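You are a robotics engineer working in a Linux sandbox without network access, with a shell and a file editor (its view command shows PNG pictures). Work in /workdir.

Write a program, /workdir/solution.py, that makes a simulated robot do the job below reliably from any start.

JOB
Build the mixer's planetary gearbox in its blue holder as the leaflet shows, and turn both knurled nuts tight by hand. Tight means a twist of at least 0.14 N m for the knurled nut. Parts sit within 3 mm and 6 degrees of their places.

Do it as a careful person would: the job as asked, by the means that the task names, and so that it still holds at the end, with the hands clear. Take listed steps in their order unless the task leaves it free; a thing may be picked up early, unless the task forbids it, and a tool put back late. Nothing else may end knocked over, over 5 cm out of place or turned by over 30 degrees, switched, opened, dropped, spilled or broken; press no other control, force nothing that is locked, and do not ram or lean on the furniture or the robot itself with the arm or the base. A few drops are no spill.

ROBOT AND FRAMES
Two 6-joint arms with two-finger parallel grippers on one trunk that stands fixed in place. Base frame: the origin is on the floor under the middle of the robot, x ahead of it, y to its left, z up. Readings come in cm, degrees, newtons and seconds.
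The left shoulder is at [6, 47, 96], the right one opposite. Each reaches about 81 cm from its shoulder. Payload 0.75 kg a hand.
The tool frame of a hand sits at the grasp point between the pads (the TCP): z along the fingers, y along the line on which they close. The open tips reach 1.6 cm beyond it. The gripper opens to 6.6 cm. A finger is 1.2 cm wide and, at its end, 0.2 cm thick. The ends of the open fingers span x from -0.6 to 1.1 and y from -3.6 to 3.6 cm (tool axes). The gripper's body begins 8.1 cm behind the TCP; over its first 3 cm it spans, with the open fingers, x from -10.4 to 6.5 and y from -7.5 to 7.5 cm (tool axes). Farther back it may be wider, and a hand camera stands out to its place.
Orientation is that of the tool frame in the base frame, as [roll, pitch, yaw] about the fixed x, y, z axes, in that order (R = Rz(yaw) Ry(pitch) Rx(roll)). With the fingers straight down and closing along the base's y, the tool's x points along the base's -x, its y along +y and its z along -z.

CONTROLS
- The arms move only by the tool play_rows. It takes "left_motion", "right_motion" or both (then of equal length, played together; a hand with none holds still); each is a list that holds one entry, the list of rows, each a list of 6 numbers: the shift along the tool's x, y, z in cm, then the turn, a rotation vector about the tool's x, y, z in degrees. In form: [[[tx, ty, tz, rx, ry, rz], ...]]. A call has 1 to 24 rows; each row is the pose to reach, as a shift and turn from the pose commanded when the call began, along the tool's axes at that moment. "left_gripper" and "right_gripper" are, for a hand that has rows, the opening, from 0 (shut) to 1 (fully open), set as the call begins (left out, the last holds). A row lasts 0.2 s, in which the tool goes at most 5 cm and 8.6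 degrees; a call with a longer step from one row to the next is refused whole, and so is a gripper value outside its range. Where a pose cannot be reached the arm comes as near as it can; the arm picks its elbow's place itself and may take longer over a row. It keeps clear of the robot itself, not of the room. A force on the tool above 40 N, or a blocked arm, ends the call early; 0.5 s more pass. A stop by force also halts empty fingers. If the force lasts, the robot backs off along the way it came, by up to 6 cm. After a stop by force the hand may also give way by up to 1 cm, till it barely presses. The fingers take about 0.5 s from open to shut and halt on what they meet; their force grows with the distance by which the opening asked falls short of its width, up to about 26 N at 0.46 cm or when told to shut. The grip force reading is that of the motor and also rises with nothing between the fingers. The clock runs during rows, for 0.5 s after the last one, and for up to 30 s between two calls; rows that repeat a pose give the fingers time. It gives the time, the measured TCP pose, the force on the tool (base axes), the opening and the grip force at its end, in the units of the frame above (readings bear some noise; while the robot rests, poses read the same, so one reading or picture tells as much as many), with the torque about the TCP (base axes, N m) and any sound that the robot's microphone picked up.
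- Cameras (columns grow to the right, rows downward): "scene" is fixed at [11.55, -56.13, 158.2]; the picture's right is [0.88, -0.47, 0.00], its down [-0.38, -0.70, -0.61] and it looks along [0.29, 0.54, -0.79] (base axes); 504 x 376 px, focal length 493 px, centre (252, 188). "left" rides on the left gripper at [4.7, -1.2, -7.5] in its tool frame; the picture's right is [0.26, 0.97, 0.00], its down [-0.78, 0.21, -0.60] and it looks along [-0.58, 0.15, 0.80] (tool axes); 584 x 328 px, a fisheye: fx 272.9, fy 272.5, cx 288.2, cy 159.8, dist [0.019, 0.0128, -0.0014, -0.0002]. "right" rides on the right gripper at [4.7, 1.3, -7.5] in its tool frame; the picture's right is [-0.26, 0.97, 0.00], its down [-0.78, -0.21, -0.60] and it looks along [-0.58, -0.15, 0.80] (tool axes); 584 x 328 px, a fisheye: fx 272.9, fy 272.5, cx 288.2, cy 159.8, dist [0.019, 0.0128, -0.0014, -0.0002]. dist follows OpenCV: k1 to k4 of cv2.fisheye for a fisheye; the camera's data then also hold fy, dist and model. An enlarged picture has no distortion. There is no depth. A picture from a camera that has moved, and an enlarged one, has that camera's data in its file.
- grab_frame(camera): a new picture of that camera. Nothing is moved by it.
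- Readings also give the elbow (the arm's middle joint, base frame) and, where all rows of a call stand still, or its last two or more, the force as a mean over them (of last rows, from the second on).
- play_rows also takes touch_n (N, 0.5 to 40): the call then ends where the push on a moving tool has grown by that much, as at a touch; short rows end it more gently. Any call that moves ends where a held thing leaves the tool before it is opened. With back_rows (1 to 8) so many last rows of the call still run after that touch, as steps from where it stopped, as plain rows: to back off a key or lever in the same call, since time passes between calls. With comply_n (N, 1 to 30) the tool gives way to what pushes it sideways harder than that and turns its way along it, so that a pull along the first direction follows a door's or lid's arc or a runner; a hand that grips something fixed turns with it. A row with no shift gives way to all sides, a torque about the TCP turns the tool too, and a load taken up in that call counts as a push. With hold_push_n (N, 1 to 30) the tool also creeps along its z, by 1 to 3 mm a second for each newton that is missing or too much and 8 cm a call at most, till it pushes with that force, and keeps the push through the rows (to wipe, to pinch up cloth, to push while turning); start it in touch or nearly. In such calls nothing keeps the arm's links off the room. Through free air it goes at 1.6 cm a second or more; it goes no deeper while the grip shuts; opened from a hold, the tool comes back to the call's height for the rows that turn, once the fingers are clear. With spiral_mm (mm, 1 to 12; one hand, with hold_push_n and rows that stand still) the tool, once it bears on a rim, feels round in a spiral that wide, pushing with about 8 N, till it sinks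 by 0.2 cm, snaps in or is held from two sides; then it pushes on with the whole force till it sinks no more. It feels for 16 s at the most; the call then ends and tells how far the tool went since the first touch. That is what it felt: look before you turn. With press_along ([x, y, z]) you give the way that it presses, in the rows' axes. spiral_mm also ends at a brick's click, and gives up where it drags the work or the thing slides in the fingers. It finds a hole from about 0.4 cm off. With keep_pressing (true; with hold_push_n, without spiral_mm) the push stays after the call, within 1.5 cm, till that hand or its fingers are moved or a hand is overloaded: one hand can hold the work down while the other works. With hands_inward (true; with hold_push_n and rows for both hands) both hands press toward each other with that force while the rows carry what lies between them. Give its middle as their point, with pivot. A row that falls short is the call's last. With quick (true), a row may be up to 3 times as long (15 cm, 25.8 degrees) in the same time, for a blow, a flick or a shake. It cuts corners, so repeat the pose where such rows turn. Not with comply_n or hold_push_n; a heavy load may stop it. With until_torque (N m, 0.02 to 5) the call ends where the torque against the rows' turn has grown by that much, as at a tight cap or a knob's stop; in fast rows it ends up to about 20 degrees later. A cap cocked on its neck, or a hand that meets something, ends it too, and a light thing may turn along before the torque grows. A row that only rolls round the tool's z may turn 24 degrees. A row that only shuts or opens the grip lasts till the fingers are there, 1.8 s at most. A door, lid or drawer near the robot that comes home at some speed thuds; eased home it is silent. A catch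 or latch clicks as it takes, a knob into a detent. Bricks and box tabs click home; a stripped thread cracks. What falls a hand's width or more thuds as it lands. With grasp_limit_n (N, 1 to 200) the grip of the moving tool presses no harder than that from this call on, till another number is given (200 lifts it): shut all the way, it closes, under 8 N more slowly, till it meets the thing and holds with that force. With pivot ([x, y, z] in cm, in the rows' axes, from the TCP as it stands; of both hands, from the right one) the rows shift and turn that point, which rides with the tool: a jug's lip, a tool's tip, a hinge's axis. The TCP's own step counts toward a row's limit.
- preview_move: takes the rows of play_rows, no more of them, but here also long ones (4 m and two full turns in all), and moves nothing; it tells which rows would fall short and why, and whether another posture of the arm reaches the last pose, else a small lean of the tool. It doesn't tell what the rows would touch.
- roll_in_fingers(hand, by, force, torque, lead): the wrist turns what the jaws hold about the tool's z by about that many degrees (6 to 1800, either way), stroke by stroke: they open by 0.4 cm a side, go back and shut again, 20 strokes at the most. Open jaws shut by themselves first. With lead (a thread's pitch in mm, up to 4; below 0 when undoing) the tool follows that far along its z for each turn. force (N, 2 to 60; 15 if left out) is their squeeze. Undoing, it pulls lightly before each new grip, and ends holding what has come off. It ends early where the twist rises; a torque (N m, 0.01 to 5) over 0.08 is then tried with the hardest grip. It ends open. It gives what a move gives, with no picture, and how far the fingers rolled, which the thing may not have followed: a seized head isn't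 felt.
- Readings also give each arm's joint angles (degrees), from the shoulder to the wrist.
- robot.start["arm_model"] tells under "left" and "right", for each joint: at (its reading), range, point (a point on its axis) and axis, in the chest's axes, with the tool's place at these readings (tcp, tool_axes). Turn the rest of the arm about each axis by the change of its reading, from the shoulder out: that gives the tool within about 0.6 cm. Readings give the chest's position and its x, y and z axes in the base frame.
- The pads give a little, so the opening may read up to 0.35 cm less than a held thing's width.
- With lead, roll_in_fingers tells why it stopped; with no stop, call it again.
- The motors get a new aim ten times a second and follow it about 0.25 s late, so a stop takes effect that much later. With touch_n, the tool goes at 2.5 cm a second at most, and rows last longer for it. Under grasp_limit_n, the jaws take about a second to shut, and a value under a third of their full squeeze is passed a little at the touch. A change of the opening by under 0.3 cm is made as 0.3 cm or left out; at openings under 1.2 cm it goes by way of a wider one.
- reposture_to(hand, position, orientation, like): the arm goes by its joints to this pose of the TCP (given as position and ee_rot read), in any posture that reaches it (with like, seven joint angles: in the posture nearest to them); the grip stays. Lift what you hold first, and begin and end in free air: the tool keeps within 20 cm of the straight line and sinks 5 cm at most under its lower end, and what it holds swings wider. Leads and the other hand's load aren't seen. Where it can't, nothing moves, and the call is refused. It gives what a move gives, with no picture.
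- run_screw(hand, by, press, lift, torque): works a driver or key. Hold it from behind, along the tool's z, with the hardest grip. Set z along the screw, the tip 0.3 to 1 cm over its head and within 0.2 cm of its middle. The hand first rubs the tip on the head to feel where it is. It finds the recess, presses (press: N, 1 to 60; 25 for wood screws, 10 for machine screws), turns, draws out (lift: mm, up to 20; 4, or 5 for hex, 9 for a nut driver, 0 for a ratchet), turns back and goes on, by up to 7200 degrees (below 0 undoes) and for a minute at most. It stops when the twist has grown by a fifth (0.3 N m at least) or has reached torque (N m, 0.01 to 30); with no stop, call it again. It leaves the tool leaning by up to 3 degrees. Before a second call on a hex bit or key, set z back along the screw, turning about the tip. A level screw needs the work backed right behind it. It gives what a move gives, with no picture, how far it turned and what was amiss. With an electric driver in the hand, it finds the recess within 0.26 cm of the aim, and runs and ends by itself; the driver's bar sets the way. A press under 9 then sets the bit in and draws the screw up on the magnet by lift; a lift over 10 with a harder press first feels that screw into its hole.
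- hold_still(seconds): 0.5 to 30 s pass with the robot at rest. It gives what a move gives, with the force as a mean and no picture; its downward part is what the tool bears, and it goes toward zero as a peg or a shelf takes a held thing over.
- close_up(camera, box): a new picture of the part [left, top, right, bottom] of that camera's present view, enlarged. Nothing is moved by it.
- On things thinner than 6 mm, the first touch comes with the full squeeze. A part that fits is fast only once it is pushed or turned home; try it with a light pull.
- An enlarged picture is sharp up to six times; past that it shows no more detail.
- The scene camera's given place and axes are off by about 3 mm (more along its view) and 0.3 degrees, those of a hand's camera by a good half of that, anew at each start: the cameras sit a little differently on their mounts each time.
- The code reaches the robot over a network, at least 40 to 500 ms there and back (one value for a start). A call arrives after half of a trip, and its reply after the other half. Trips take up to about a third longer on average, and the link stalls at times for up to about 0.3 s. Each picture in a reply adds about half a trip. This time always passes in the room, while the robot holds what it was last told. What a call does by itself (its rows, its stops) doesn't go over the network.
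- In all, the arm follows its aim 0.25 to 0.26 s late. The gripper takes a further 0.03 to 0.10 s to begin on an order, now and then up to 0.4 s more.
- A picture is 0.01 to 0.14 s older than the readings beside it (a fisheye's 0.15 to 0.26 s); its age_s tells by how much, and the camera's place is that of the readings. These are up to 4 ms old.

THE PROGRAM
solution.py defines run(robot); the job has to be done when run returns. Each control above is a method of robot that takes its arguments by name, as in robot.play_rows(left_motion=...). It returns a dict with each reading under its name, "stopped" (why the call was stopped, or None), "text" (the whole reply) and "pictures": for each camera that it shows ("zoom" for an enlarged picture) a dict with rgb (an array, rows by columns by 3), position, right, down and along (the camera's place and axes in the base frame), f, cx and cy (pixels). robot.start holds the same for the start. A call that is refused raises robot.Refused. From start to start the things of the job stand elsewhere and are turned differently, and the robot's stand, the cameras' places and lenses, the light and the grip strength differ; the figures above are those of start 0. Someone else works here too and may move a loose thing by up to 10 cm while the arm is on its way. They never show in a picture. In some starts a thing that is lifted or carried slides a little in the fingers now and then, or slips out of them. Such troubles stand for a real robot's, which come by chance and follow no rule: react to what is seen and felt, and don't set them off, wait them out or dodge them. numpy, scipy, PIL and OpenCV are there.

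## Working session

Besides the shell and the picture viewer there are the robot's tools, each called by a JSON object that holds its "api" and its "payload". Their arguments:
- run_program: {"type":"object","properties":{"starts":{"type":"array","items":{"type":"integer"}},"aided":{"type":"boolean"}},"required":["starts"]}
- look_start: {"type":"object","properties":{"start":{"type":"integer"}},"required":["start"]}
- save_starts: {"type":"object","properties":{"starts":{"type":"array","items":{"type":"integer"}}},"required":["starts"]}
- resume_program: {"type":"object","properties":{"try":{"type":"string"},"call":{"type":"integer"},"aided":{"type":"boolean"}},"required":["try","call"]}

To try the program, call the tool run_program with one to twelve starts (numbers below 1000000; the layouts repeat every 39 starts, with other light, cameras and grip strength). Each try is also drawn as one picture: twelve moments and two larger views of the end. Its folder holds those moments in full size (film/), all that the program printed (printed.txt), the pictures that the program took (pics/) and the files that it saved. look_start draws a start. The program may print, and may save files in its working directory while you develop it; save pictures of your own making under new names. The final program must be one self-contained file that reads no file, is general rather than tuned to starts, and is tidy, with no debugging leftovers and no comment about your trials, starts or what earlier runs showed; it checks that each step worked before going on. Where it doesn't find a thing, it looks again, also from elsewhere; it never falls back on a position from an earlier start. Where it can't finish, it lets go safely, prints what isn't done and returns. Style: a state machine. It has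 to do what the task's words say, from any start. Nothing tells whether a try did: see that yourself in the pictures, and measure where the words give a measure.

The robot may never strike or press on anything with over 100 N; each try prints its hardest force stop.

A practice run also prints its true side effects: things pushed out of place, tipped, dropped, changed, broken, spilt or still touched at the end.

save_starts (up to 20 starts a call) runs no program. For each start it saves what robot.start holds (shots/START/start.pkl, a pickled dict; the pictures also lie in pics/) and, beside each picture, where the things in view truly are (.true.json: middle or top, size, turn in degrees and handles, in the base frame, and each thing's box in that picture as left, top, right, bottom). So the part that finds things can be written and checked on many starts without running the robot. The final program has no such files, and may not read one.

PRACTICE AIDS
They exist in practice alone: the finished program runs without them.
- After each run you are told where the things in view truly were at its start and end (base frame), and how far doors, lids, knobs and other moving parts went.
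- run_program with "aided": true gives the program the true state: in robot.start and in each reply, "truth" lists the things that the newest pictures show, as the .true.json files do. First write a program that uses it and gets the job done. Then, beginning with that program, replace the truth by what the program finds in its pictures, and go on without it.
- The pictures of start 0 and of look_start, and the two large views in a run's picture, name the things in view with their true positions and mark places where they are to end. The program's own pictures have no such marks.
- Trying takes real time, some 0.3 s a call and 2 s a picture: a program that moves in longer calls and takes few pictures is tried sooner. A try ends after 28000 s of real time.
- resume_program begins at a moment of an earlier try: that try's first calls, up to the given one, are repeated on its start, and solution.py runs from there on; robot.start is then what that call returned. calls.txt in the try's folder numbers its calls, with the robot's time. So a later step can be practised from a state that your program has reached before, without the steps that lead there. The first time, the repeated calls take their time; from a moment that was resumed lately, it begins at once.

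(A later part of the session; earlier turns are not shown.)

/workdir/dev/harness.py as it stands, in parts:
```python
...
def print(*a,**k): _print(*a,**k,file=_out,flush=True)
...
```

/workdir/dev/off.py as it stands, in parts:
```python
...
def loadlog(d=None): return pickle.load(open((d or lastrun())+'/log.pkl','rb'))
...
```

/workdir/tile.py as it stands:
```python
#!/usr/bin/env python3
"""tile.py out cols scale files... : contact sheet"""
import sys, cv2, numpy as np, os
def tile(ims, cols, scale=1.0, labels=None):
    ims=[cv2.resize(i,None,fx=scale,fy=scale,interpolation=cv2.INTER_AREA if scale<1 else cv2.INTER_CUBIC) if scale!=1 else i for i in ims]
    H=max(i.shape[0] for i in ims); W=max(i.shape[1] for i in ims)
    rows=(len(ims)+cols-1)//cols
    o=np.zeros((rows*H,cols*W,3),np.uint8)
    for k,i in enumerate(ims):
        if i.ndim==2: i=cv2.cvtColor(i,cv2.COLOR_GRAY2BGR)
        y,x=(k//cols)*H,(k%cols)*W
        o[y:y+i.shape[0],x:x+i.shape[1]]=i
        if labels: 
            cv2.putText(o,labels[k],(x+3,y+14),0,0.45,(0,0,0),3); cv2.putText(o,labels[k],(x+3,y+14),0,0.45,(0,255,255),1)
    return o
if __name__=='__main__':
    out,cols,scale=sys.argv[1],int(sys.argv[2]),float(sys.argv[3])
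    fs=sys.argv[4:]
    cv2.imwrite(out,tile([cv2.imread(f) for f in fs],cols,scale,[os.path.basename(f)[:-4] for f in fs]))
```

```bash
cd /workdir; cat src/f_world.py src/g_see.py src/h_job.py
```

```text
# ----------------------------------------------------------------------------------------------
# What is known of the bench, and how the gripper gets at things on it.
# ----------------------------------------------------------------------------------------------

BENCH = 74.0
TRAVEL = BENCH + 13.5
DOWN = np.diag([-1.0, 1, -1])


@dataclass(eq=False)
class Thing:
    kind: Kind
    frame: np.ndarray
    fitted: bool = False

    @property
    def body(self):
        return self.kind.shape, self.frame

    @property
    def middle(self):
        return carry(self.frame, UP * self.kind.height / 2)


class World:
    def __init__(self, holder):
        self.holder = holder
        self.things = []
        self.fixtures = []
        self.walls = Shape().box((0, 150), (-150, 150), (0, BENCH)).box((-40, 18), (-70, 70), (0, 89))

    def add_leaflet(self, right, left):
        foot = self.holder[0, 3] + 9.5
        self.walls.hull([(foot + x, y, BENCH + z) for y in (right, left)
                         for x, z in ((0, 0), (11, 32), (25, 0))])

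    def gearbox(self):
        return [(HOLDER, self.holder)] + [thing.body for thing in self.things if thing.fitted]

    def bodies(self, but=None):
        return [(HOLDER, self.holder), *self.fixtures,
                *(thing.body for thing in self.things if thing is not but)]

    def obstacles(self, place, but=None):
        """Points on everything that stands round a place."""
        points = np.vstack([carry(frame, shape.skin) for shape, frame in self.bodies(but)])
        away = length(points[:, :2] - place[:2])
        return points[(away < 22) & (points[:, 2] > place[2] - 2.5)]

    def clearance(self, tool, opening, points):
        """The gripper's room, less an allowance that grows with the distance from its tips."""
        hand = fingers(round(opening, 1))
        corners = np.vstack(hand.corners + PALM.corners)
        reach = length(corners - PINCH)
        corners = carry(tool, corners)
        room = (self.walls.distance(corners) - 0.07 * reach)[reach > opening / 2 + 2].min()
        local = carry(inverse(tool), points[points[:, 2] > corners[:, 2].min() - 0.03])
        allowance = 0.04 * np.maximum(1.6 - local[:, 2], 0)
        for shape, near in ((hand, (np.abs(local[:, 0]) < 4.2) & (local[:, 2] < 2.6)),
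                            (PALM, local[:, 2] < -5.5)):
            near &= np.abs(local[:, 1]) < 8.5
            room = (shape.distance(local[near]) - allowance[near]).min(initial=room)
        return room


def grasp(kind, lean, yaw):
    """The tool's pose in the frame of a part that it holds. The fingers lean about the line on
    which they close: with the camera below them for a positive lean, else with it above."""
    rotation = about_z(yaw) @ about_y(-lean) @ DOWN
    height = kind.grip + 0.45 * abs(math.cos(lean * RAD)) + 0.55 * abs(math.sin(lean * RAD))
    return pose(UP * height - rotation @ PINCH, rotation)


def stances(world, arm, kind, frame, opening, rise, but):
    """The cost of each lean and yaw at which the arm can hold a part that stands so."""
    points = world.obstacles(carry(frame, UP * kind.grip), but)
    own = carry(frame, kind.shape.skin)
    own = own[length(kind.shape.skin[:, :2]) > kind.width / 2 + 0.15] if kind.eared else own[:0]
    points = np.vstack([points, own])
    costs = {}
    for lean, yaw in itertools.product(range(-50, 51, 5), range(0, 360, 10)):
        tool = frame @ grasp(kind, lean, yaw)
        strain = max(arm.strain(tool), arm.strain(shifted(tool, UP * rise)))
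        if strain < 1:
            room = min(world.clearance(tool, width, points)
                       for width in {opening, kind.width if kind.eared else opening})
            if room > 0.03:
                costs[lean, yaw] = 2 * strain ** 2 + 12 * max(0, 0.6 - room) ** 2
    return costs


@dataclass
class Plan:
    arm: Arm
    lean: float
    pick_yaw: float
    place_yaw: float
    cost: float


def plan_transfer(world, arms, thing, goal, rise):
    """The easiest way for one arm to take a part and bring it to the goal, or None."""
    kind, plans = thing.kind, []
    for arm in arms:
        picks = stances(world, arm, kind, thing.frame, open_for(kind), 5, thing)
        places = stances(world, arm, kind, goal, kind.width + 0.5, rise, thing) if picks else {}
        for (lean, pick_yaw), (same, place_yaw) in itertools.product(picks, places):
            if lean == same and not (kind.eared and (pick_yaw - place_yaw) % 180):
                sight = ((lean + 26 - kind.slant) / 40) ** 2 + (lean / 32) ** 2
                plans.append(Plan(arm, lean, pick_yaw, place_yaw,
                                  picks[lean, pick_yaw] + places[lean, place_yaw] + sight))
    return min(plans, key=lambda plan: plan.cost, default=None)


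def open_for(kind):
    return min(kind.width + 1.6, FULL_OPENING)


def lifted(arm, angles, level):
    """Raise the arm at its shoulder till the whole gripper is above a level."""
    corners = np.vstack([PINCH, *PALM.corners])
    angles = angles.copy()
    for _ in range(3):
        points = carry(arm.tool_at(angles), corners)
        lowest = points[points[:, 2].argmin()]
        angles[SHOULDER] -= max(0, level - lowest[2]) / length((lowest - arm.chain.shoulder)[:2]) / RAD
    return angles


def travel(arm, target, hang=0.0, **options):
    """Go over everything on the bench to a pose."""
    start, end = arm.angles, arm.angles_for(target)
    if end is None:
        raise Trouble("out of reach")
    count = int(np.abs(end - start).max() / 5) + 2
    over = [lifted(arm, angles, TRAVEL + hang) for angles in np.linspace(start, end, count)]
    arm.glide([*np.linspace(start, over[0], 4)[1:], *over[1:], *np.linspace(over[-1], end, 4)[1:]],
              **options)


def viewpoint(arm, point, lean, yaw, distance):
    """The tool's pose from which its camera sees a point just ahead of the fingertips."""
    rotation = about_z(yaw) @ about_y(-lean) @ DOWN
    eye = arm.mount[:3, 3]
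    return pose(point - rotation @ (eye + unit(np.array([1.0, 0, 1.6]) - eye) * distance), rotation)


def bearing(arm, point):
    way = point - arm.chain.shoulder
    return math.atan2(way[1], way[0]) / RAD


def find_viewpoint(world, arm, point, distance, lean, turned):
    """The viewpoint nearest to the wished lean and turn from the arm's own line, or None."""
    choices = sorted(itertools.product(range(-50, 51, 5), range(-90, 91, 10)),
                     key=lambda choice: math.hypot(choice[0] - lean, (choice[1] - turned) / 2))
    points = world.obstacles(point)
    for lean, turned in choices:
        tool = viewpoint(arm, point, lean, bearing(arm, point) + turned + 180 * (lean < 0), distance)
        if arm.strain(tool) < 0.7 and world.clearance(tool, FULL_OPENING, points) > 2.5:
            return tool
    return None
# ----------------------------------------------------------------------------------------------
# Finding the holder, and learning from it how the arms and cameras lie off their readings.
# ----------------------------------------------------------------------------------------------


def blobs(mask, least):
    count, labels, stats, middles = cv2.connectedComponentsWithStats(mask.astype(np.uint8))
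    return [(labels == k, middles[k]) for k in range(1, count) if stats[k, 4] >= least]


def holder_guesses(view):
    """Places on the bench where something blue of about the holder's size lies."""
    redder, bluer, _ = np.moveaxis(view.tint, 2, 0)
    guesses = []
    for mask, middle in blobs((bluer > 0.15) & (bluer > redder + 0.13), 40):
        place = view.on_level(middle, BENCH + 1.5)
        if 15 < mask.sum() / view.scale(place) ** 2 < 200 and abs(place[1]) < 30 and place[0] < 66:
            guesses.append(pose([*place[:2], BENCH]))
    return guesses


def fit_holder(view, frame, spread, search):
    first = fit([view], [(HOLDER, frame)], frame[:3, 3], spread, search=search, reach=0.6, grain=0.12)
    frame = first.motion @ frame
    second = fit([view], [(HOLDER, frame)], frame[:3, 3], spread, reach=0.25)
    second.motion = second.motion @ first.motion
    return second


def solve_offsets(arms, sights, seen):
    """Joint offsets of the arms, and the holder's pose, from sights of it: each the arm, its
    angles and the holder's pose in its camera's frame."""
    def holder_of(values):
        return pose(seen[:3, 3] + values[:3], yaw=yaw_of(seen) + values[3])

    def misses(values):
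        offsets = dict(zip(arms, values[4:].reshape(-1, 6)))
        found = [values[:4] / (0.5, 0.5, 0.05, 0.4), values[4:] / 3]
        for arm, angles, holder in sights:
            believed = arm.chain.forward(angles + offsets[arm]) @ arm.mount @ holder
            found.append(gap(believed, holder_of(values)) / np.repeat([0.2, 0.4], 3))
        return np.concatenate(found)

    values = least_squares(misses, np.zeros(4 + 6 * len(arms)), loss="soft_l1").x
    for arm, offsets in zip(arms, values[4:].reshape(-1, 6)):
        arm.offsets = offsets
    return holder_of(values)
# ----------------------------------------------------------------------------------------------
# The job.
# ----------------------------------------------------------------------------------------------


@dataclass
class Step:
    kind: Kind
    host: int | None  # the step whose part carries this one
    place: tuple  # in the host's frame
    entry: float  # the height over its seat at which it first meets the gearbox
    release: float  # the height at which the fingers have to let go


STEPS = [
    Step(HOUSING, None, (0, 0, 2.4), 1.2, 0),
    Step(LARGE_BEARING, 0, (0, 0, 1.7), 0.9, 0.55),
    Step(OUTPUT_CARRIER, 0, (0, 0, -1.6), 4.2, 0.3),
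    *(Step(STEEL_PLANET, 2, (*at, 4.85), 1.15, 0.7) for at in pin_places(4)),
    Step(TALL_RING, 0, (0, 0, 2.6), 4.9, 0),
    Step(BLACK_CARRIER, 0, (0, 0, 3.3), 1.15, 0.2),
    *(Step(BRONZE_PLANET, 8, (*at, 1.77), 0.83, 0.3) for at in pin_places(3)),
    Step(SHORT_RING, 0, (0, 0, 4.6), 2.9, 0),
    Step(PINION, 8, (0, 0, 1.77), 0.9, 0),
    Step(COVER, 0, (0, 0, 6.0), 2.85, 0),
    Step(SMALL_BEARING, 14, (0, 0, 0.88), 1.95, 0.55),
]


class Job:
    def __init__(self, robot):
        self.robot = robot
        self.arms = [Arm(robot, name) for name in ("left", "right")]
        self.world = None
        self.arm = None
        self.built = []

    def park(self, arm):
        arm.correction = np.eye(4)
        travel(arm, pose(arm.chain.shoulder + (24, 0, 8), DOWN))

    def use(self, arm):
        if self.arm not in (None, arm):
            self.park(self.arm)
        self.arm = arm

    def scene_view(self, point=None, radius=0.0):
        whole = View(self.robot.start["pictures"]["scene"])
        if point is None:
            return View(self.robot.grab_frame(camera="scene")["pictures"]["scene"])
        half = np.minimum(whole.size / whole.size[1] * max(32, radius * whole.scale(point)), whole.size / 2)
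        middle = np.clip(whole.project(point), half, whole.size - half)
        box = [*(middle - half).tolist(), *(middle + half).tolist()]
        return View(self.robot.close_up(camera="scene", box=box)["pictures"]["zoom"])

    def find_holder(self):
        best = None
        for guess in holder_guesses(self.scene_view()):
            view = self.scene_view(guess[:3, 3], 9)
            found = fit_holder(view, guess, spread_of([3, 3, 0.01], [0.01, 0.01, 1]), 5)
            if best is None or found.match > best[0]:
                best = found.match, found.motion @ guess
        self.world = World(pose([*best[1][:2, 3], BENCH], yaw=yaw_of(best[1])))

    def calibrate(self):
        world, seen, sights = self.world, self.world.holder, []
        for arm in self.arms:
            self.use(arm)
            glimpses = []
            stands = [(28, 25, 0), (22, 30, 35), (22, 30, -35), (22, 5, 0), (21, -20, 30), (19, -35, 20), (19, -30, -25)]
            for distance, lean, turned in stands:
                target = find_viewpoint(world, arm, world.holder[:3, 3] + 2 * UP, distance, lean, turned)
                if target is None:
                    continue
                travel(arm, target)
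                known = any(arm is sight[0] for sight in sights)
                view = arm.look(world.holder[:3, 3] + 2 * UP, 9 if known else 14)
                found = fit_holder(view, world.holder, spread_of(1, 2) if known else spread_of(2, 4), 2.5 if known else 6)
                0 and note("holder", arm.name, found.match, gap(found.motion @ world.holder, world.holder))
                if found.match > 0.55:
                    sights.append((arm, arm.angles, inverse(view.frame) @ found.motion @ world.holder))
                    world.holder = solve_offsets(self.arms, sights, seen)
                if distance == 28 or lean == -35:
                    glimpses.append(self.find_fingers(arm))
            found = fit(glimpses, [(fingers(FULL_OPENING), np.eye(4))], np.zeros(3), spread_of(0.2, 0.01), reach=0.35)
            note("fingers", found.match, found.motion[:3, 3])
            arm.mount = inverse(found.motion) @ arm.mount
            world.holder = solve_offsets(self.arms, sights, seen)
            note(arm.offsets, world.holder[:3, 3], yaw_of(world.holder))

    def find_fingers(self, arm):
        view = arm.look(carry(arm.tool, [0.3, 0, 1]), 4.5)
        view.blockers, view.frame = [], arm.mount
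        return view

    def locate(self, arm, thing, search):
        """Look at a loose part; correct where it lies and how the arm stands to the bench."""
        kind = thing.kind
        view = arm.look(thing.middle, max(kind.height, kind.width + 2.5 * kind.eared) * 0.6 + search + 0.6)
        others = [(*body, 0.05) for body in self.world.bodies(thing)]
        turns = np.arange(0, kind.period, 7) if 0 < kind.period <= 30 and search > 0.5 else [0]
        tries = []
        for angle in turns:
            frame = thing.frame @ pose(yaw=angle)
            spread = spread_of([search, search, 0.4], [0.6, 0.6, 4 if kind.period else 0.01])
            found = fit([view], [(kind.shape, frame)], thing.middle, spread, others, search, 0.2, 0.05)
            tries.append((found.match, found.motion @ frame))
        match, frame = max(tries, key=lambda entry: entry[0])
        note("locate", kind.name, match, gap(frame, thing.frame))
        thing.frame = pose([*frame[:2, 3], thing.frame[2, 3]], yaw=yaw_of(frame))
        arm.correct(frame @ inverse(thing.frame), view)
        return match

    def pick(self, thing, plan):
        arm, kind = plan.arm, thing.kind
        self.use(arm)
        tool = thing.frame @ grasp(kind, plan.lean, plan.pick_yaw)
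        yaw = yaw_of(thing.frame) + plan.pick_yaw

        def target(height=0.0):
            turned = plan.pick_yaw if kind.eared else yaw - yaw_of(thing.frame)
            return shifted(thing.frame @ grasp(kind, plan.lean, turned), UP * height)

        above = kind.height - kind.grip + 2.5
        back = -heading(yaw) * above * max(0, math.tan(plan.lean * RAD) - 0.2)
        arm.correction = np.eye(4)
        travel(arm, shifted(target(above), back), **{arm.name + "_gripper": 1.0})
        self.locate(arm, thing, 1.5)
        arm.grip(open_for(kind))
        near = min(1.2, above - 2)
        arm.glide(arm.line(arm.tool, target(above - 1.7)) + arm.line(target(above - 1.7), target(near)), 0.5)
        self.locate(arm, thing, 0.4)
        arm.settle(target(0.5), within=0.12)
        arm.settle(target(0.08), within=0.1)
        note("at", arm.miss(target(), PINCH))
        self.grip = inverse(arm.tool) @ thing.frame
        arm.grip(0, 12)
        arm.grip(0)
        self.grip[1, 3] -= carry(self.grip, UP * (kind.grip + 0.5))[1]
        note("opening", arm.opening)
        start = arm.tool
        arm.slide(shifted(start, UP * 1.2), 0.15)
        note("lifted", arm.miss(shifted(start, UP * 1.2), PINCH), arm.force, arm.opening)
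        arm.slide(shifted(start, UP * 5), 0.5)
        self.check_grip(arm, thing)

    def check_grip(self, arm, thing, view=None):
        kind = thing.kind
        thing.frame = arm.tool @ self.grip
        if view is None:
            view = arm.look(thing.middle, max(kind.height, kind.width + 2.5 * kind.eared) * 0.55 + 0.5)
        found = fit([view], [thing.body], carry(arm.tool, PINCH), spread_of(0.15, [1.5, 1.5, 3 if kind.period else 0.01]), reach=0.15)
        note("grip", found.match, gap(found.motion @ thing.frame, thing.frame))
        thing.frame = found.motion @ thing.frame
        self.grip = inverse(arm.tool) @ thing.frame

    def sight_gearbox(self, arm, point, radius, held=None, search=0.0):
        view = arm.look(point, radius)
        others = [(held.kind.shape, arm.tool @ self.grip if arm.asked == 0 else held.frame, 0.08)] if held else []
        found = fit([view], self.world.gearbox(), point, spread_of(0.4, 0.7), others, search, 0.25)
        note("gearbox", found.match, found.count, gap(found.motion @ pose(point), pose(point)))
        arm.correct(found.motion, view)
        return view

    def refit(self, view, thing, others, spread, reach=0.12):
        found = fit([view], [thing.body], thing.middle, spread, others + [(*body, 0.02) for body in self.world.bodies(thing)], reach=reach)
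        note("refit", thing.kind.name, found.match, found.count, gap(found.motion @ thing.frame, thing.frame))
        thing.frame = found.motion @ thing.frame
        return found.match

    def place(self, thing, plan, step):
        arm, kind = plan.arm, thing.kind
        arm.correction = np.eye(4)
        seat, entry, release = lambda: self.seat(step), step.entry, step.release
        host = self.built[step.host] if step.host is not None else None
        wished = seat() @ grasp(kind, plan.lean, plan.place_yaw)
        foot = lambda: self.grip[:3, 3]

        def target(height):
            goal = shifted(seat(), UP * height)
            turned = yaw_of(inverse(goal) @ wished @ self.grip)
            return goal @ pose(yaw=180 * round(turned / 180) if kind.eared else turned) @ inverse(self.grip)

        travel(arm, target(max(entry + 1.5, BENCH + 10.5 - seat()[2, 3] - kind.grip)), kind.grip + 0.5)
        for height, search in ((entry + 0.7, 1.0), (entry + 0.35, 0)):
            view = self.sight_gearbox(arm, seat()[:3, 3] + UP * entry, 5.5, thing, search)
            self.check_grip(arm, thing, view)
            if host:
                self.refit(view, host, [], spread_of([0.04, 0.04, 0.002], [0.01, 0.01, 3]))
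            note("miss", arm.miss(target(height), foot()))
            if search:
                above = arm.tool[2, 3] - target(0)[2, 3]
                if above > height + 1:
                    arm.glide(arm.line(arm.tool, target(above)) + arm.line(target(above), target(height + 0.5)), 0.4)
            arm.settle(target(height), foot())
        pushed, trace = 0.0, []
        for _ in range(50):
            miss = arm.miss(target(release), foot())
            height, aside = release - miss[2], length(miss[:2])
            trace.append("%.2f/%.2f" % (height - entry, aside))
            if miss[2] > -0.06 or pushed > 0.7:
                break
            if height > entry - 0.15:
                miss[2] = -np.clip(height - entry - 0.1, 0.15 if aside < 0.08 else 0.02, 0.2)
            else:
                miss[2] = max(miss[2] - 0.05, -0.4)
                miss[:2] *= max(0, 1 - 0.05 / aside)
            before = carry(arm.tool, foot())[2]
            arm.approach(miss, foot())
            sunk = before - carry(arm.tool, foot())[2]
            pushed = max(0, pushed - 0.85 * miss[2] - 2 * sunk)
        note("down", *trace, "pushed", pushed, "left", height - release)
        force = arm.force
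        arm.relax()
        note("relaxed", force, arm.force, arm.miss(target(release), foot()))
        view = self.sight_gearbox(arm, seat()[:3, 3] + UP * entry, 5.5, thing)
        self.check_grip(arm, thing, view)
        note("seen", arm.miss(target(0), foot()))
        goal = target(0) @ self.grip
        points = self.world.obstacles(goal[:3, 3] + UP * kind.grip, thing)
        widths = [width for width in np.linspace(open_for(kind), kind.width + 0.5, 4)
                  if self.world.clearance(shifted(arm.tool, UP * 0.2), width, points) > 0.1]
        arm.grip(max(widths, default=kind.width + 0.5))
        start = arm.tool
        arm.slide(shifted(start, UP * 1.2), 0.15)
        note("left", arm.miss(shifted(start, UP * 1.2), PINCH), arm.opening)
        arm.slide(shifted(start, UP * max(3, BENCH + 12 - start[2, 3])), 0.4)
        arm.grip(FULL_OPENING)
        thing.frame = goal
        view = self.sight_gearbox(arm, goal[:3, 3], 5.5, thing, search=0.6)
        self.refit(view, thing, [], spread_of(0.1, [1, 1, 5 if kind.period else 0.01]), 0.2)
        thing.frame = pose([*thing.frame[:2, 3], goal[2, 3]], yaw=yaw_of(thing.frame))
        thing.fitted = True
        self.built.append(thing)

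    def seat(self, step):
        base = self.world.holder if step.host is None else self.built[step.host].frame
        return pose(carry(base, step.place), yaw=yaw_of(base))
```

```bash
cd /workdir; cat dev/harness.py dev/t1.py dev/lib.py; cat sheet; ls runs | tail -20; ls v | head -50
```

```text
# ---- development harness ----
import pickle, time, os, traceback
np.set_printoptions(precision=2, suppress=True, linewidth=220)
class DBG: n=0; views=[]; log=[]; robot=None; t0=time.time(); truth={}; last=None
_print=print; _out=open('notes.txt','w')
def print(*a,**k): _print(*a,**k,file=_out,flush=True)
def note(*a):
    print('%d:'%DBG.n, *[('%.2f'%x if isinstance(x,(float,np.floating)) else x) for x in a])
class Proxy:
    def __init__(s,r): s._r=r; s.start=r.start; s.Refused=r.Refused; s._truth(r.start)
    def _truth(s,r):
        if r.get('truth'): DBG.last=r['truth']
    def __getattr__(s,name):
        f=getattr(s._r,name)
        def call(**k):
            DBG.n+=1; r=f(**k); s._truth(r)
            ex=[l for l in r['text'].split('\n') if not l.startswith(('left_','right_','chest','time_s','truth')) and 'joints allow' not in l and 'cx and cy' not in l and 'stops so far' not in l]
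            if ex and name not in('close_up','grab_frame'): print('%d: !!'%DBG.n,name,ex)
            DBG.log.append(dict(n=DBG.n,name=name,args=k,r={a:b for a,b in r.items() if a not in('pictures','text')}))
            return r
        return call
_init=View.__init__
def _vinit(s,picture,frame=None):
    _init(s,picture,frame); s.n=DBG.n; s.marks=[]; s.meta={k:v for k,v in picture.items() if k!='rgb'}
    flush_views(); DBG.views.append(s)
View.__init__=_vinit
def flush_views(keep=3):
    while len(DBG.views)>keep:
        v=DBG.views.pop(0)
        if not v.marks: continue
        im=cv2.resize((255*(v.rgb/255.)**.8).astype(np.uint8),None,fx=1.5,fy=1.5,interpolation=cv2.INTER_CUBIC)
        for k,px in enumerate(v.marks[-4:]):
            for u in (px+.5)*1.5-.5: cv2.circle(im,tuple(np.round(u*16).astype(int).tolist()),13,[(255,0,0),(0,255,255),(255,0,255),(255,255,0)][k],-1,cv2.LINE_AA,4)
        cv2.imwrite('dbg_%04d.jpg'%v.n,im[...,::-1])
_fit=fit
def fit(views,bodies,pivot,spread,others=(),*a,**k):
    r=_fit(views,bodies,pivot,spread,others,*a,**k)
    for v in views:
        key=tuple(id(b[0]) for b in bodies); px=v.edges([(s,r.motion@f) for s,f in bodies],others)[1]
        if getattr(v,'key',None)==key:
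            if r.match>=v.best: v.marks[-1]=px; v.best=r.match
        else: v.marks.append(px); v.key=key; v.best=r.match
        DBG.log.append(dict(fit=v.n,meta=v.meta,frame=v.frame,bodies=[(shape_name(s),f) for s,f in bodies],others=[(shape_name(s),f,g) for s,f,g in [*others,*v.blockers]],motion=r.motion,match=r.match))
    return r
KINDS_BY={'gearbox housing':HOUSING,'large ball bearing':LARGE_BEARING,'output carrier':OUTPUT_CARRIER,'steel planet gear':STEEL_PLANET,'tall black ring gear':TALL_RING,'black planet carrier':BLACK_CARRIER,'bronze planet gear':BRONZE_PLANET,'short bronze ring gear':SHORT_RING,'motor pinion':PINION,'gearbox end cover':COVER,'small ball bearing':SMALL_BEARING,'knurled nut':NUT}
def shape_name(s):
    for n,k in globals().items():
        if k is s or (isinstance(k,Kind) and k.shape is s): return n
    return round(2*abs(s.corners[0][0][1]),1) if len(s.corners)==6 else None
def true_thing(x):
    k=KINDS_BY[x['name']]; return Thing(k,pose([*x['centre'][:2],x['foot_top_z'][0]],yaw=x['yaw']+90*k.eared))
def show_truth(kind):
    for x in DBG.last or []:
        if KINDS_BY.get(x['name']) is kind: print('   truth',x['centre'],x['foot_top_z'],'yaw',x['yaw'],'tilt',x['tilt'])
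def dump(job):
    flush_views(0); pickle.dump(DBG.log,open('log.pkl','wb')); _print('real %.0f s, cpu %.0f s, calls %d'%(time.time()-DBG.t0,time.process_time(),DBG.n))
_drive=Arm.drive
def _d(s,path,**k):
    q0=s.angles.copy(); l0=s.lead; pl=s.play.copy()
    try: return _drive(s,path,**k)
    finally: DBG.log.append(dict(drive=DBG.n,arm=s.name,q0=q0,lead0=l0,aim=np.array(path[-1]),q=s.angles.copy(),lead=s.lead,lag=s.lag.copy(),play=pl,force=s.force,n=len(path)))
Arm.drive=_d
class _P(pickle.Pickler):
    def persistent_id(s,o):
        if isinstance(o,Proxy): return ('robot',)
        if isinstance(o,(Kind,enum.Enum)) or (isinstance(o,Shape) and o is HOLDER) or (isinstance(o,type) and o.__module__==__name__):
            if isinstance(o,enum.Enum): return ('e',type(o).__name__,o.name)
            for n,k in globals().items():
                if k is o: return ('g',n)
        if isinstance(o,View): return ('view',getattr(o,'role','scene'),o.meta)
class _U(pickle.Unpickler):
    def persistent_load(s,p):
        if p[0]=='robot': return DBG.robot
        if p[0]=='g': return globals()[p[1]]
        if p[0]=='e': return globals()[p[1]][p[2]]
        return View({**p[2],'rgb':np.zeros((328,584,3) if p[2].get('model')=='fisheye' else (376,504,3),np.uint8)})
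def checkpoint(job):
    with open('state_%04d.pkl'%DBG.n,'wb') as f: _P(f).dump((DBG.n,job))
def restore():
    import io,base64
    DBG.n,job=_U(io.BytesIO(base64.b64decode(RESUME))).load(); return job
RESUME=None
UPTO=16
def judge(job,thing,step):
    H=[x for x in DBG.last if x['name']=='gearbox housing']
    xs=[x for x in DBG.last if KINDS_BY.get(x['name']) is thing.kind]
    x=min(xs,key=lambda x:length(np.array(x['centre'])-thing.middle),default=None)
    if x is None: print('   no truth'); return True
    print('   truth',x['centre'],x['foot_top_z'],'tilt',x['tilt'],'seat z %.2f'%job.seat(step)[2,3])
    return x['tilt']<4 and abs(x['foot_top_z'][0]-job.seat(step)[2,3])<.35
def run(robot):
    DBG.robot=robot=Proxy(robot); job=restore() if RESUME else Job(robot)
    try:
        if not RESUME:
            for arm in job.arms: job.park(arm)
            job.find_holder(); w=job.world; note(w.holder[:3,3]); w.add_leaflet(w.holder[1,3]-26,w.holder[1,3]+24)
            seen={}
            for x in robot.start['truth']+DBG.last:
                if x['name'] in KINDS_BY: seen[x['name'],tuple(x['centre'])]=x
            w.things=[true_thing(x) for x in seen.values()]; print(len(w.things))
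            job.calibrate(); checkpoint(job)
        w=job.world
        get=lambda k:[t for t in w.things if t.kind is k and not t.fitted][0]
        for step in STEPS[len(job.built):UPTO]:
            thing=get(step.kind)
            plan=plan_transfer(w,job.arms,thing,shifted(job.seat(step),UP*step.release),step.entry+3); print('==',thing.kind.name,plan.arm.name,plan.lean,plan.pick_yaw,plan.place_yaw,plan.cost)
            for attempt in range(3):
                try: job.pick(thing,plan); break
                except Trouble as e: note('TROUBLE',e); plan.arm.grip(6.6); plan.arm.slide(shifted(plan.arm.tool,UP*4))
            job.place(thing,plan,step); note(thing.frame[:3,3]); checkpoint(job)
            if not judge(job,thing,step): break
    except Exception: traceback.print_exc()
    finally: dump(job)
import sys,glob,pickle,json,os; sys.path.insert(0,'/workdir'); sys.path.insert(0,'/workdir/dev')
from off import *
for _f in sorted(glob.glob('/workdir/src/*.py')): exec(compile(open(_f).read(),_f,'exec'))
def draw(view,bodies,others=(),z=1.0,col=(255,0,0),im=None,gamma=.8):
    if im is None:
        im=cv2.resize((255*(view.rgb/255.)**gamma).astype(np.uint8),None,fx=z,fy=z,interpolation=cv2.INTER_CUBIC)
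    _,px,_=view.edges(bodies,others)
    for u in (px+.5)*z-.5: cv2.circle(im,tuple(np.round(u*16).astype(int)),12,col,-1,cv2.LINE_AA,4)
    return im
def shapefit(build,par,free,obs,prior,rounds=4,verbose=True):
    """obs: list of [view, frame]; fits the free parameters of build(par) and each frame"""
    par=dict(par)
    for it in range(rounds):
        sh=build(par); n=len(free); A=np.eye(n)*4; b=np.zeros(n); ms=[]
        sp=sh.spacing
        for o in obs:
            v,T=o
            f=fit([v],[(sh,T)],T[:3,3],prior,reach=.15 if it<2 else .08); o[1]=T=f.motion@T; ms.append(f.match)
            eye=carry(inverse(T),v.eye); L,_=sh.edges(eye); pts,px,nr=v.edges([(sh,T)])
            if len(pts)<10: continue
            from scipy.spatial import cKDTree
            idx=cKDTree(carry(T,L)).query(pts)[1]
            Jp=np.zeros((len(pts),n))
            for k,name in enumerate(free):
                for e in (1e-4,-1e-4):
                    L2,_=build({**par,name:par[name]+e}).edges(eye)
                    if len(L2)==len(L): Jp[:,k]=((v.project(carry(T,L2[idx]))-px)*nr).sum(1)/e; break
            Jc=np.einsum('nk,nkj->nj',nr,pixel_rates(v,pts,T[:3,3]))
            w=int(max(3,(.1 if it<rounds-3 else .04)*v.scale(T[:3,3])))
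            pl,cl=v.steps_across(px,nr,w); lk=cl*np.exp(-.5*(pl/(w/2.5))**2); lk/=lk.sum(1,keepdims=True)+.2
            W=lk.sum(1); r=(lk*pl).sum(1)
            C=(Jc.T*W)@Jc+np.linalg.inv(prior)*4; B=(Jp.T*W)@Jc
            A+=(Jp.T*W)@Jp-B@np.linalg.solve(C,B.T); b+=Jp.T@r-B@np.linalg.solve(C,Jc.T@r)
        dp=np.linalg.solve(A,b)
        for k,name in enumerate(free): par[name]+=dp[k]
    if verbose: print(' '.join(f'{k}={par[k]:.3f}' for k in free),'match %.2f'%np.mean(ms))
    return par
def loadpic(d,n):
    calls=[int(l.split()[0]) for l in open(d+'/calls.txt') if 'close_up' in l or 'grab_frame' in l]
    fs=sorted([f for f in glob.glob(f'{d}/pics/*.png') if not os.path.basename(f).startswith('000')],key=lambda f:int(os.path.basename(f).split('_')[0]))
    f=fs[calls.index(n)-len(calls)]; c=json.load(open(f[:-4]+'.json')); c={k:(np.array(v) if isinstance(v,list) else v) for k,v in c.items()}
    c['rgb']=cv2.imread(f)[...,::-1].copy(); return c
def logged_views(d,name,least=.5):
    """last fit of each picture whose only body is this kind: [view, frame]"""
    out={}
    for l in loadlog(d):
        if 'fit' in l and [b[0] for b in l['bodies']]==[name] and l['match']>least: out[l['fit']]=l
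    obs=[]
    for n,l in out.items():
        v=View(loadpic(d,n),l['frame']); v.n=n
        g=lambda s:fingers(s) if isinstance(s,float) else (globals()[s].shape if isinstance(globals()[s],Kind) else globals()[s])
        v.blockers=[(g(s),f,gr) for s,f,gr in l['others'] if s is not None]
        obs.append([v,l['motion']@l['bodies'][0][1]])
    return obs
#!/bin/sh
# sheet RUN cols scale n n n
d=$(ls -d /workdir/runs/$1_*); c=$2; s=$3; shift 3; f=""; for n in "$@"; do f="$f $d/dbg_$(printf %04d $n).jpg"; done
python3 /workdir/tile.py /workdir/v/a.png $c $s $f
011_start1
012_start1
013_start1
014_start1
015_start1
015_start40
015_start79
016_start1
017_start1
017_start40
018_start1
018_start2
019_start1
019_start2
019_start3
019_start4
020_start1
020_start2
021_start1
021_start2
a.png
b.png
c.png
```

View /workdir/start0/pics/000_scene.png

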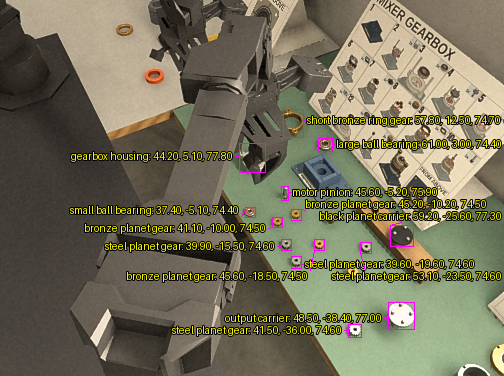

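```bash
cd /workdir; cat runs/021_start1/notes.txt | cut -c1-260; echo; cat runs/020_start2/notes.txt | cut -c1-260 | head -90
```

```text
4: [45.69 -4.37 74.  ]
16
23: fingers 0.64 [0.18 0.1  0.1 ]
23: [-1.01 -0.59  0.26  2.22  2.38  0.39] [44.63 -4.51 74.  ] 0.53
44: fingers 0.74 [ 0.1   0.08 -0.37]
44: [ 1.56 -0.3   0.49 -2.26 -2.74 -2.38] [45.37 -3.95 74.  ] 1.21
== housing right -10 270 270 0.25765625000000003
48: locate housing 0.78 [ 0.07  0.43 -0.03  0.27 -0.04  1.6 ]
51: locate housing 0.74 [-0.    0.01  0.12  0.14 -0.07  0.04]
56: at [ 0.03 -0.06 -0.12  0.57  0.26 -0.66]
58: opening 5.53
59: lifted [-0.01 -0.01  0.44  0.07  0.29 -0.24] [ 4.5  8.5 -5.2] 5.53
61: grip 0.69 [-0.11  0.01  0.02  0.09  0.04 -0.38]
63: gearbox 0.83 66 [-0.09  0.03 -0.01  0.26  0.03 -0.01]
63: grip 0.66 [ 0.01  0.02  0.03  0.04 -0.38 -0.08]
63: miss [-0.18 -0.1  -4.83 -0.1   0.19  0.17]
66: gearbox 0.66 96 [ 0.05 -0.09  0.02  0.06 -0.1  -0.05]
66: grip 0.73 [-0.   -0.   -0.01 -0.01  0.17  0.35]
66: miss [ 0.16 -0.18 -0.36  0.41 -0.27 -0.67]
78: down 0.17/0.06 0.03/0.14 -0.06/0.18 -0.10/0.14 -0.34/0.13 -0.34/0.12 -0.69/0.11 -1.07/0.07 -1.16/0.11 pushed 0 left 0.04
79: relaxed [0.5 0.2 3.5] [ 1.4  1.2 -1.3] [-0.01  0.1  -0.03  0.92  0.16 -0.1 ]
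80: gearbox 0.72 113 [-0.03  0.05  0.04 -0.16  0.09  0.07]
80: grip 0.73 [-0.01 -0.01 -0.02  0.02  0.02  0.15]
80: seen [ 0.05  0.05  0.03  0.74  0.1  -0.15]
82: left [-0.    0.    0.09  0.11 -0.29 -0.07] 6.61
85: gearbox 0.72 151 [ 0.03 -0.   -0.03  0.24 -0.02  0.  ]
85: refit housing 0.84 512 [-0.05 -0.07 -0.16 -0.18 -0.06  0.14]
85: [45.31 -4.01 76.4 ]
   truth [45.1, -4.5, 80.2] [76.4, 83.9] tilt 0 seat z 76.40
== large bearing left -20 0 110 0.4581980777080905
89: locate large bearing 0.68 [-0.35  0.62 -0.37 -0.09 -0.03 -0.  ]
92: locate large bearing 0.60 [-0.01  0.07  0.19  0.26 -0.2   0.  ]
96: at [ 0.04 -0.05 -0.09  0.04 -0.2  -0.06]
98: opening 3.08
99: lifted [-0.01  0.13 -0.14  0.41 -0.02 -0.06] [ 3.4 -3.3 -5.9] 3.08
101: grip 0.67 [ 0.01  0.05  0.22  0.2  -0.21  0.  ]
104: gearbox 0.76 419 [ 0.    0.02 -0.08 -0.4  -0.2   0.08]
104: grip 0.82 [-0.01 -0.   -0.05 -0.93  0.76 -0.  ]
104: refit housing 0.76 357 [ 0.    0.   -0.    0.   -0.    0.03]
104: miss [ 0.25  0.04 -4.15 -0.19 -1.19 -0.14]
108: gearbox 0.76 511 [-0.    0.07 -0.    0.04  0.02 -0.05]
108: grip 0.84 [-0.05 -0.01 -0.01  0.57  1.84  0.01]
108: refit housing 0.79 421 [ 0.  0. -0.  0. -0. -0.]
108: miss [ 0.05  0.02 -0.04 -1.39 -1.69  0.09]
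132: down 0.40/0.05 0.40/0.06 0.13/0.04 0.08/0.05 -0.09/0.04 -0.11/0.11 -0.12/0.14 -0.09/0.06 -0.09/0.07 -0.09/0.06 -0.15/0.09 -0.19/0.13 -0.19/0.13 pushed 0.73 left 0.16
133: relaxed [-1.3  2.3  9.2] [-2.2  2.1 -0.2] [-0.12  0.06 -0.22 -2.15 -1.    0.86]
134: gearbox 0.75 504 [ 0.02 -0.07  0.06  0.17 -0.06  0.3 ]
134: grip 0.85 [-0.    0.02 -0.01 -0.33  0.12 -0.  ]
134: seen [-0.15 -0.08 -0.74 -1.82 -1.26  1.18]
136: left [-0.03  0.08  0.26 -0.26 -0.19 -0.19] 4.79
139: gearbox 0.77 637 [-0.02  0.01 -0.02 -0.07  0.04 -0.3 ]
139: refit large bearing 0.54 411 [-0.03 -0.02  0.25 -0.05 -0.68  0.  ]
139: [45.28 -4.03 78.1 ]
   truth [45.1, -4.5, 79.0] [78.0, 80.0] tilt 19 seat z 78.10
cat: runs/020_start2/notes.txt: No such file or directory
```

```bash
cd /workdir; cat > /tmp/a.py <<'E'
exec(open('/workdir/dev/lib.py').read())
L=loadlog('runs/021_start1')
for l in L:
    if 'name' in l and 86<=l['n']<=139:
        r=l['r']; t=[x for x in r.get('truth') or [] if 'large' in x['name']]
        print(l['n'],l['name'],r.get('left_position'),r.get('left_ee_rot'),r.get('left_wrist_force'),r.get('left_opening'),[(x['centre'],x['foot_top_z'],x['tilt']) for x in t])
E
python3 /tmp/a.py; ./sheet 021_start1 2 0.6 92 101 108 134 2>/dev/null || python3 tile.py v/a.png 2 0.6 runs/021_start1/dbg_{0092,0101,0108,0134}.jpg
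```

```text
86 play_rows [30.6, 47.58, 104.31] [178.5, 3.4, 178.3] [0.5, 0.0, 0.4] 6.61 [([44.6, 24.8, 74.4], [74.0, 74.9], 0)]
87 play_rows [45.51, 21.23, 85.08] [170.1, -21.5, 45.0] [-5.3, 4.3, -0.3] 6.61 [([44.6, 24.8, 74.4], [74.0, 74.9], 0)]
88 play_rows [44.28, 22.35, 78.84] [178.0, -20.9, 41.8] [-2.2, 3.3, 3.1] 6.61 [([44.6, 24.8, 74.4], [74.0, 74.9], 0)]
89 close_up None None None None [([44.6, 24.8, 74.4], [74.0, 74.9], 0)]
90 play_rows [44.24, 22.37, 78.7] [178.2, -20.9, 41.8] [-4.2, 4.4, 2.1] 4.79 [([44.6, 24.8, 74.4], [74.0, 74.9], 0)]
91 play_rows [43.87, 23.16, 76.34] [178.0, -20.6, 42.2] [0.5, 0.2, 2.7] 4.79 [([44.6, 24.8, 74.4], [74.0, 74.9], 0)]
92 close_up None None None None [([44.6, 24.8, 74.4], [74.0, 74.9], 0)]
93 play_rows [43.88, 23.15, 76.26] [178.0, -20.6, 42.2] [0.7, -1.1, 2.9] 4.79 [([44.6, 24.8, 74.4], [74.0, 74.9], 0)]
94 play_rows [43.88, 23.24, 76.05] [178.1, -20.8, 42.1] [0.0, -0.4, 2.4] 4.79 [([44.6, 24.8, 74.4], [74.0, 74.9], 0)]
95 play_rows [43.87, 23.32, 75.81] [178.3, -20.9, 42.1] [1.3, -1.0, 3.1] 4.79 [([44.6, 24.8, 74.4], [74.0, 74.9], 0)]
96 play_rows [43.82, 23.35, 75.67] [178.4, -20.9, 42.1] [0.2, 0.6, 3.0] 4.79 [([44.6, 24.8, 74.4], [74.0, 74.9], 0)]
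97 play_rows [43.75, 23.33, 75.61] [178.5, -20.7, 41.9] [-1.6, 0.4, 3.6] 3.11 [([44.5, 25.0, 74.5], [74.0, 74.9], 0)]
98 play_rows [43.75, 23.33, 75.61] [178.5, -20.7, 41.9] [-1.3, 0.8, 3.6] 3.08 [([44.5, 25.0, 74.5], [74.0, 74.9], 0)]
99 play_rows [43.78, 23.22, 76.97] [178.2, -20.5, 42.1] [3.4, -3.3, -5.9] 3.08 [([44.5, 24.8, 75.8], [75.3, 76.3], 0)]
100 play_rows [43.67, 23.36, 80.71] [178.5, -20.6, 42.1] [0.0, 0.4, -4.1] 3.08 [([44.3, 24.9, 79.5], [79.0, 79.9], 0)]
101 close_up None None None None [([44.3, 24.9, 79.5], [79.0, 79.9], 0)]
102 play_rows [47.23, 8.62, 89.38] [-179.4, 20.2, 165.0] [-6.6, 6.6, -0.7] 3.08 [([47.7, 9.5, 87.9], [86.5, 89.3], 37)]
103 play_rows [44.15, -4.82, 85.46] [-176.7, -20.1, -71.8] [-4.8, 6.7, -0.3] 3.08 [([44.8, -4.5, 84.4], [83.9, 84.8], 1)]
104 close_up None None None None [([44.8, -4.5, 84.3], [83.8, 84.8], 1)]
105 play_rows [44.22, -4.8, 81.51] [-175.4, -20.1, -72.6] [-2.2, 3.3, 1.9] 3.08 [([44.9, -4.5, 80.4], [79.9, 80.9], 1)]
106 play_rows [44.31, -4.7, 81.18] [-175.0, -19.8, -72.9] [-5.6, 8.5, 1.3] 3.08 [([45.0, -4.4, 80.1], [79.5, 80.6], 2)]
107 play_rows [44.35, -4.79, 81.01] [-175.2, -19.9, -72.8] [3.0, -4.7, 0.8] 3.08 [([45.0, -4.5, 79.9], [79.4, 80.4], 2)]
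108 close_up None None None None [([45.0, -4.5, 79.9], [79.4, 80.4], 2)]
109 play_rows [44.43, -4.71, 80.97] [-174.8, -19.7, -73.0] [-2.5, 3.4, -0.1] 3.08 [([45.1, -4.4, 79.8], [79.3, 80.4], 2)]
110 play_rows [44.43, -4.71, 80.97] [-174.8, -19.7, -73.0] [-6.1, 7.6, 1.2] 3.08 [([45.1, -4.4, 79.8], [79.3, 80.4], 2)]
111 play_rows [44.35, -4.79, 80.97] [-174.9, -19.9, -73.5] [-2.0, 3.7, 1.8] 3.08 [([45.1, -4.5, 79.8], [79.3, 80.4], 2)]
112 play_rows [44.44, -4.68, 80.73] [-174.4, -19.8, -73.7] [-5.5, 6.8, -0.1] 3.08 [([45.2, -4.4, 79.6], [79.1, 80.1], 2)]
113 play_rows [44.45, -4.68, 80.73] [-174.3, -19.8, -73.7] [-5.1, 7.0, -0.1] 3.08 [([45.2, -4.4, 79.6], [79.1, 80.1], 2)]
114 play_rows [44.54, -4.75, 80.91] [-174.3, -19.9, -73.7] [-8.3, 9.6, 0.2] 3.08 [([45.2, -4.5, 79.8], [79.3, 80.3], 2)]
115 play_rows [44.55, -4.76, 80.91] [-174.3, -19.9, -73.7] [-2.9, 4.7, 1.5] 3.08 [([45.2, -4.5, 79.8], [79.3, 80.3], 2)]
116 play_rows [44.42, -4.71, 80.69] [-174.4, -19.7, -73.6] [4.5, -5.1, 0.1] 3.08 [([45.1, -4.4, 79.6], [79.0, 80.1], 2)]
117 play_rows [44.41, -4.73, 80.82] [-174.4, -19.6, -73.6] [-6.0, 7.4, 0.2] 3.08 [([45.1, -4.4, 79.7], [79.2, 80.2], 2)]
118 play_rows [44.41, -4.73, 80.84] [-174.4, -19.6, -73.6] [-6.2, 7.7, 0.2] 3.08 [([45.1, -4.4, 79.7], [79.2, 80.3], 2)]
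119 play_rows [44.41, -4.74, 80.85] [-174.4, -19.6, -73.6] [1.0, -1.9, -0.5] 3.08 [([45.1, -4.4, 79.7], [79.2, 80.3], 2)]
120 play_rows [44.4, -4.77, 81.02] [-174.4, -19.6, -73.6] [-4.3, 6.6, -0.1] 3.08 [([45.1, -4.5, 79.9], [79.4, 80.4], 2)]
121 play_rows [44.4, -4.78, 81.02] [-174.5, -19.6, -73.6] [-5.8, 8.0, 0.5] 3.08 [([45.1, -4.5, 79.9], [79.4, 80.4], 2)]
122 play_rows [44.41, -4.77, 80.75] [-174.5, -19.4, -73.6] [-6.8, 9.8, 1.0] 3.08 [([45.1, -4.5, 79.6], [79.1, 80.2], 2)]
123 play_rows [44.46, -4.78, 80.7] [-174.5, -19.5, -73.6] [-0.9, 0.5, 1.1] 3.08 [([45.1, -4.5, 79.6], [79.0, 80.1], 2)]
124 play_rows [44.46, -4.72, 80.53] [-174.5, -19.0, -73.6] [-8.4, 9.8, 1.5] 3.08 [([45.2, -4.4, 79.4], [78.8, 80.0], 3)]
125 play_rows [44.51, -4.82, 80.52] [-174.3, -19.3, -73.7] [2.3, -2.9, 5.5] 3.08 [([45.2, -4.5, 79.4], [78.8, 79.9], 3)]
126 play_rows [44.52, -4.84, 80.5] [-174.3, -19.4, -73.7] [4.1, -5.5, 8.2] 3.08 [([45.2, -4.6, 79.4], [78.8, 79.9], 2)]
127 play_rows [44.48, -4.7, 80.53] [-174.5, -18.9, -73.6] [-7.0, 9.0, 2.0] 3.08 [([45.2, -4.4, 79.4], [78.8, 79.9], 3)]
128 play_rows [44.49, -4.7, 80.53] [-174.5, -18.9, -73.6] [-6.8, 9.8, 4.1] 3.08 [([45.2, -4.4, 79.4], [78.8, 79.9], 3)]
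129 play_rows [44.5, -4.74, 80.53] [-174.5, -18.8, -73.6] [-7.7, 10.6, 5.8] 3.08 [([45.2, -4.4, 79.4], [78.8, 79.9], 3)]
130 play_rows [44.52, -4.8, 80.47] [-174.4, -18.9, -73.7] [0.0, 0.4, 6.2] 3.08 [([45.2, -4.5, 79.4], [78.8, 79.9], 3)]
131 play_rows [44.53, -4.83, 80.43] [-174.3, -19.2, -73.9] [3.8, -4.8, 9.8] 3.08 [([45.2, -4.5, 79.4], [78.8, 79.9], 3)]
132 play_rows [44.53, -4.83, 80.43] [-174.3, -19.2, -73.9] [-1.3, 2.3, 9.2] 3.08 [([45.2, -4.5, 79.4], [78.8, 79.9], 3)]
133 play_rows [44.55, -4.81, 80.5] [-174.2, -19.2, -73.9] [-2.2, 2.1, -0.2] 3.08 [([45.3, -4.5, 79.4], [78.8, 80.0], 3)]
134 close_up None None None None [([45.3, -4.5, 79.4], [78.8, 80.0], 3)]
135 play_rows [45.11, -4.52, 80.64] [-174.0, -19.4, -73.6] [5.3, -7.3, 0.7] 4.76 [([45.1, -4.5, 79.0], [78.0, 80.0], 19)]
136 play_rows [45.15, -4.6, 81.58] [-174.1, -19.1, -73.3] [5.4, -7.7, -3.7] 4.79 [([45.1, -4.5, 79.0], [78.0, 80.0], 19)]
137 play_rows [45.1, -4.46, 85.31] [-174.3, -18.7, -73.3] [0.7, -1.9, -3.2] 4.79 [([45.1, -4.5, 79.0], [78.0, 80.0], 19)]
138 play_rows [45.16, -4.52, 85.57] [-174.2, -19.1, -73.0] [7.8, -9.3, -0.6] 6.58 [([45.1, -4.5, 79.0], [78.0, 80.0], 19)]
139 close_up None None None None [([45.1, -4.5, 79.0], [78.0, 80.0], 19)]
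```

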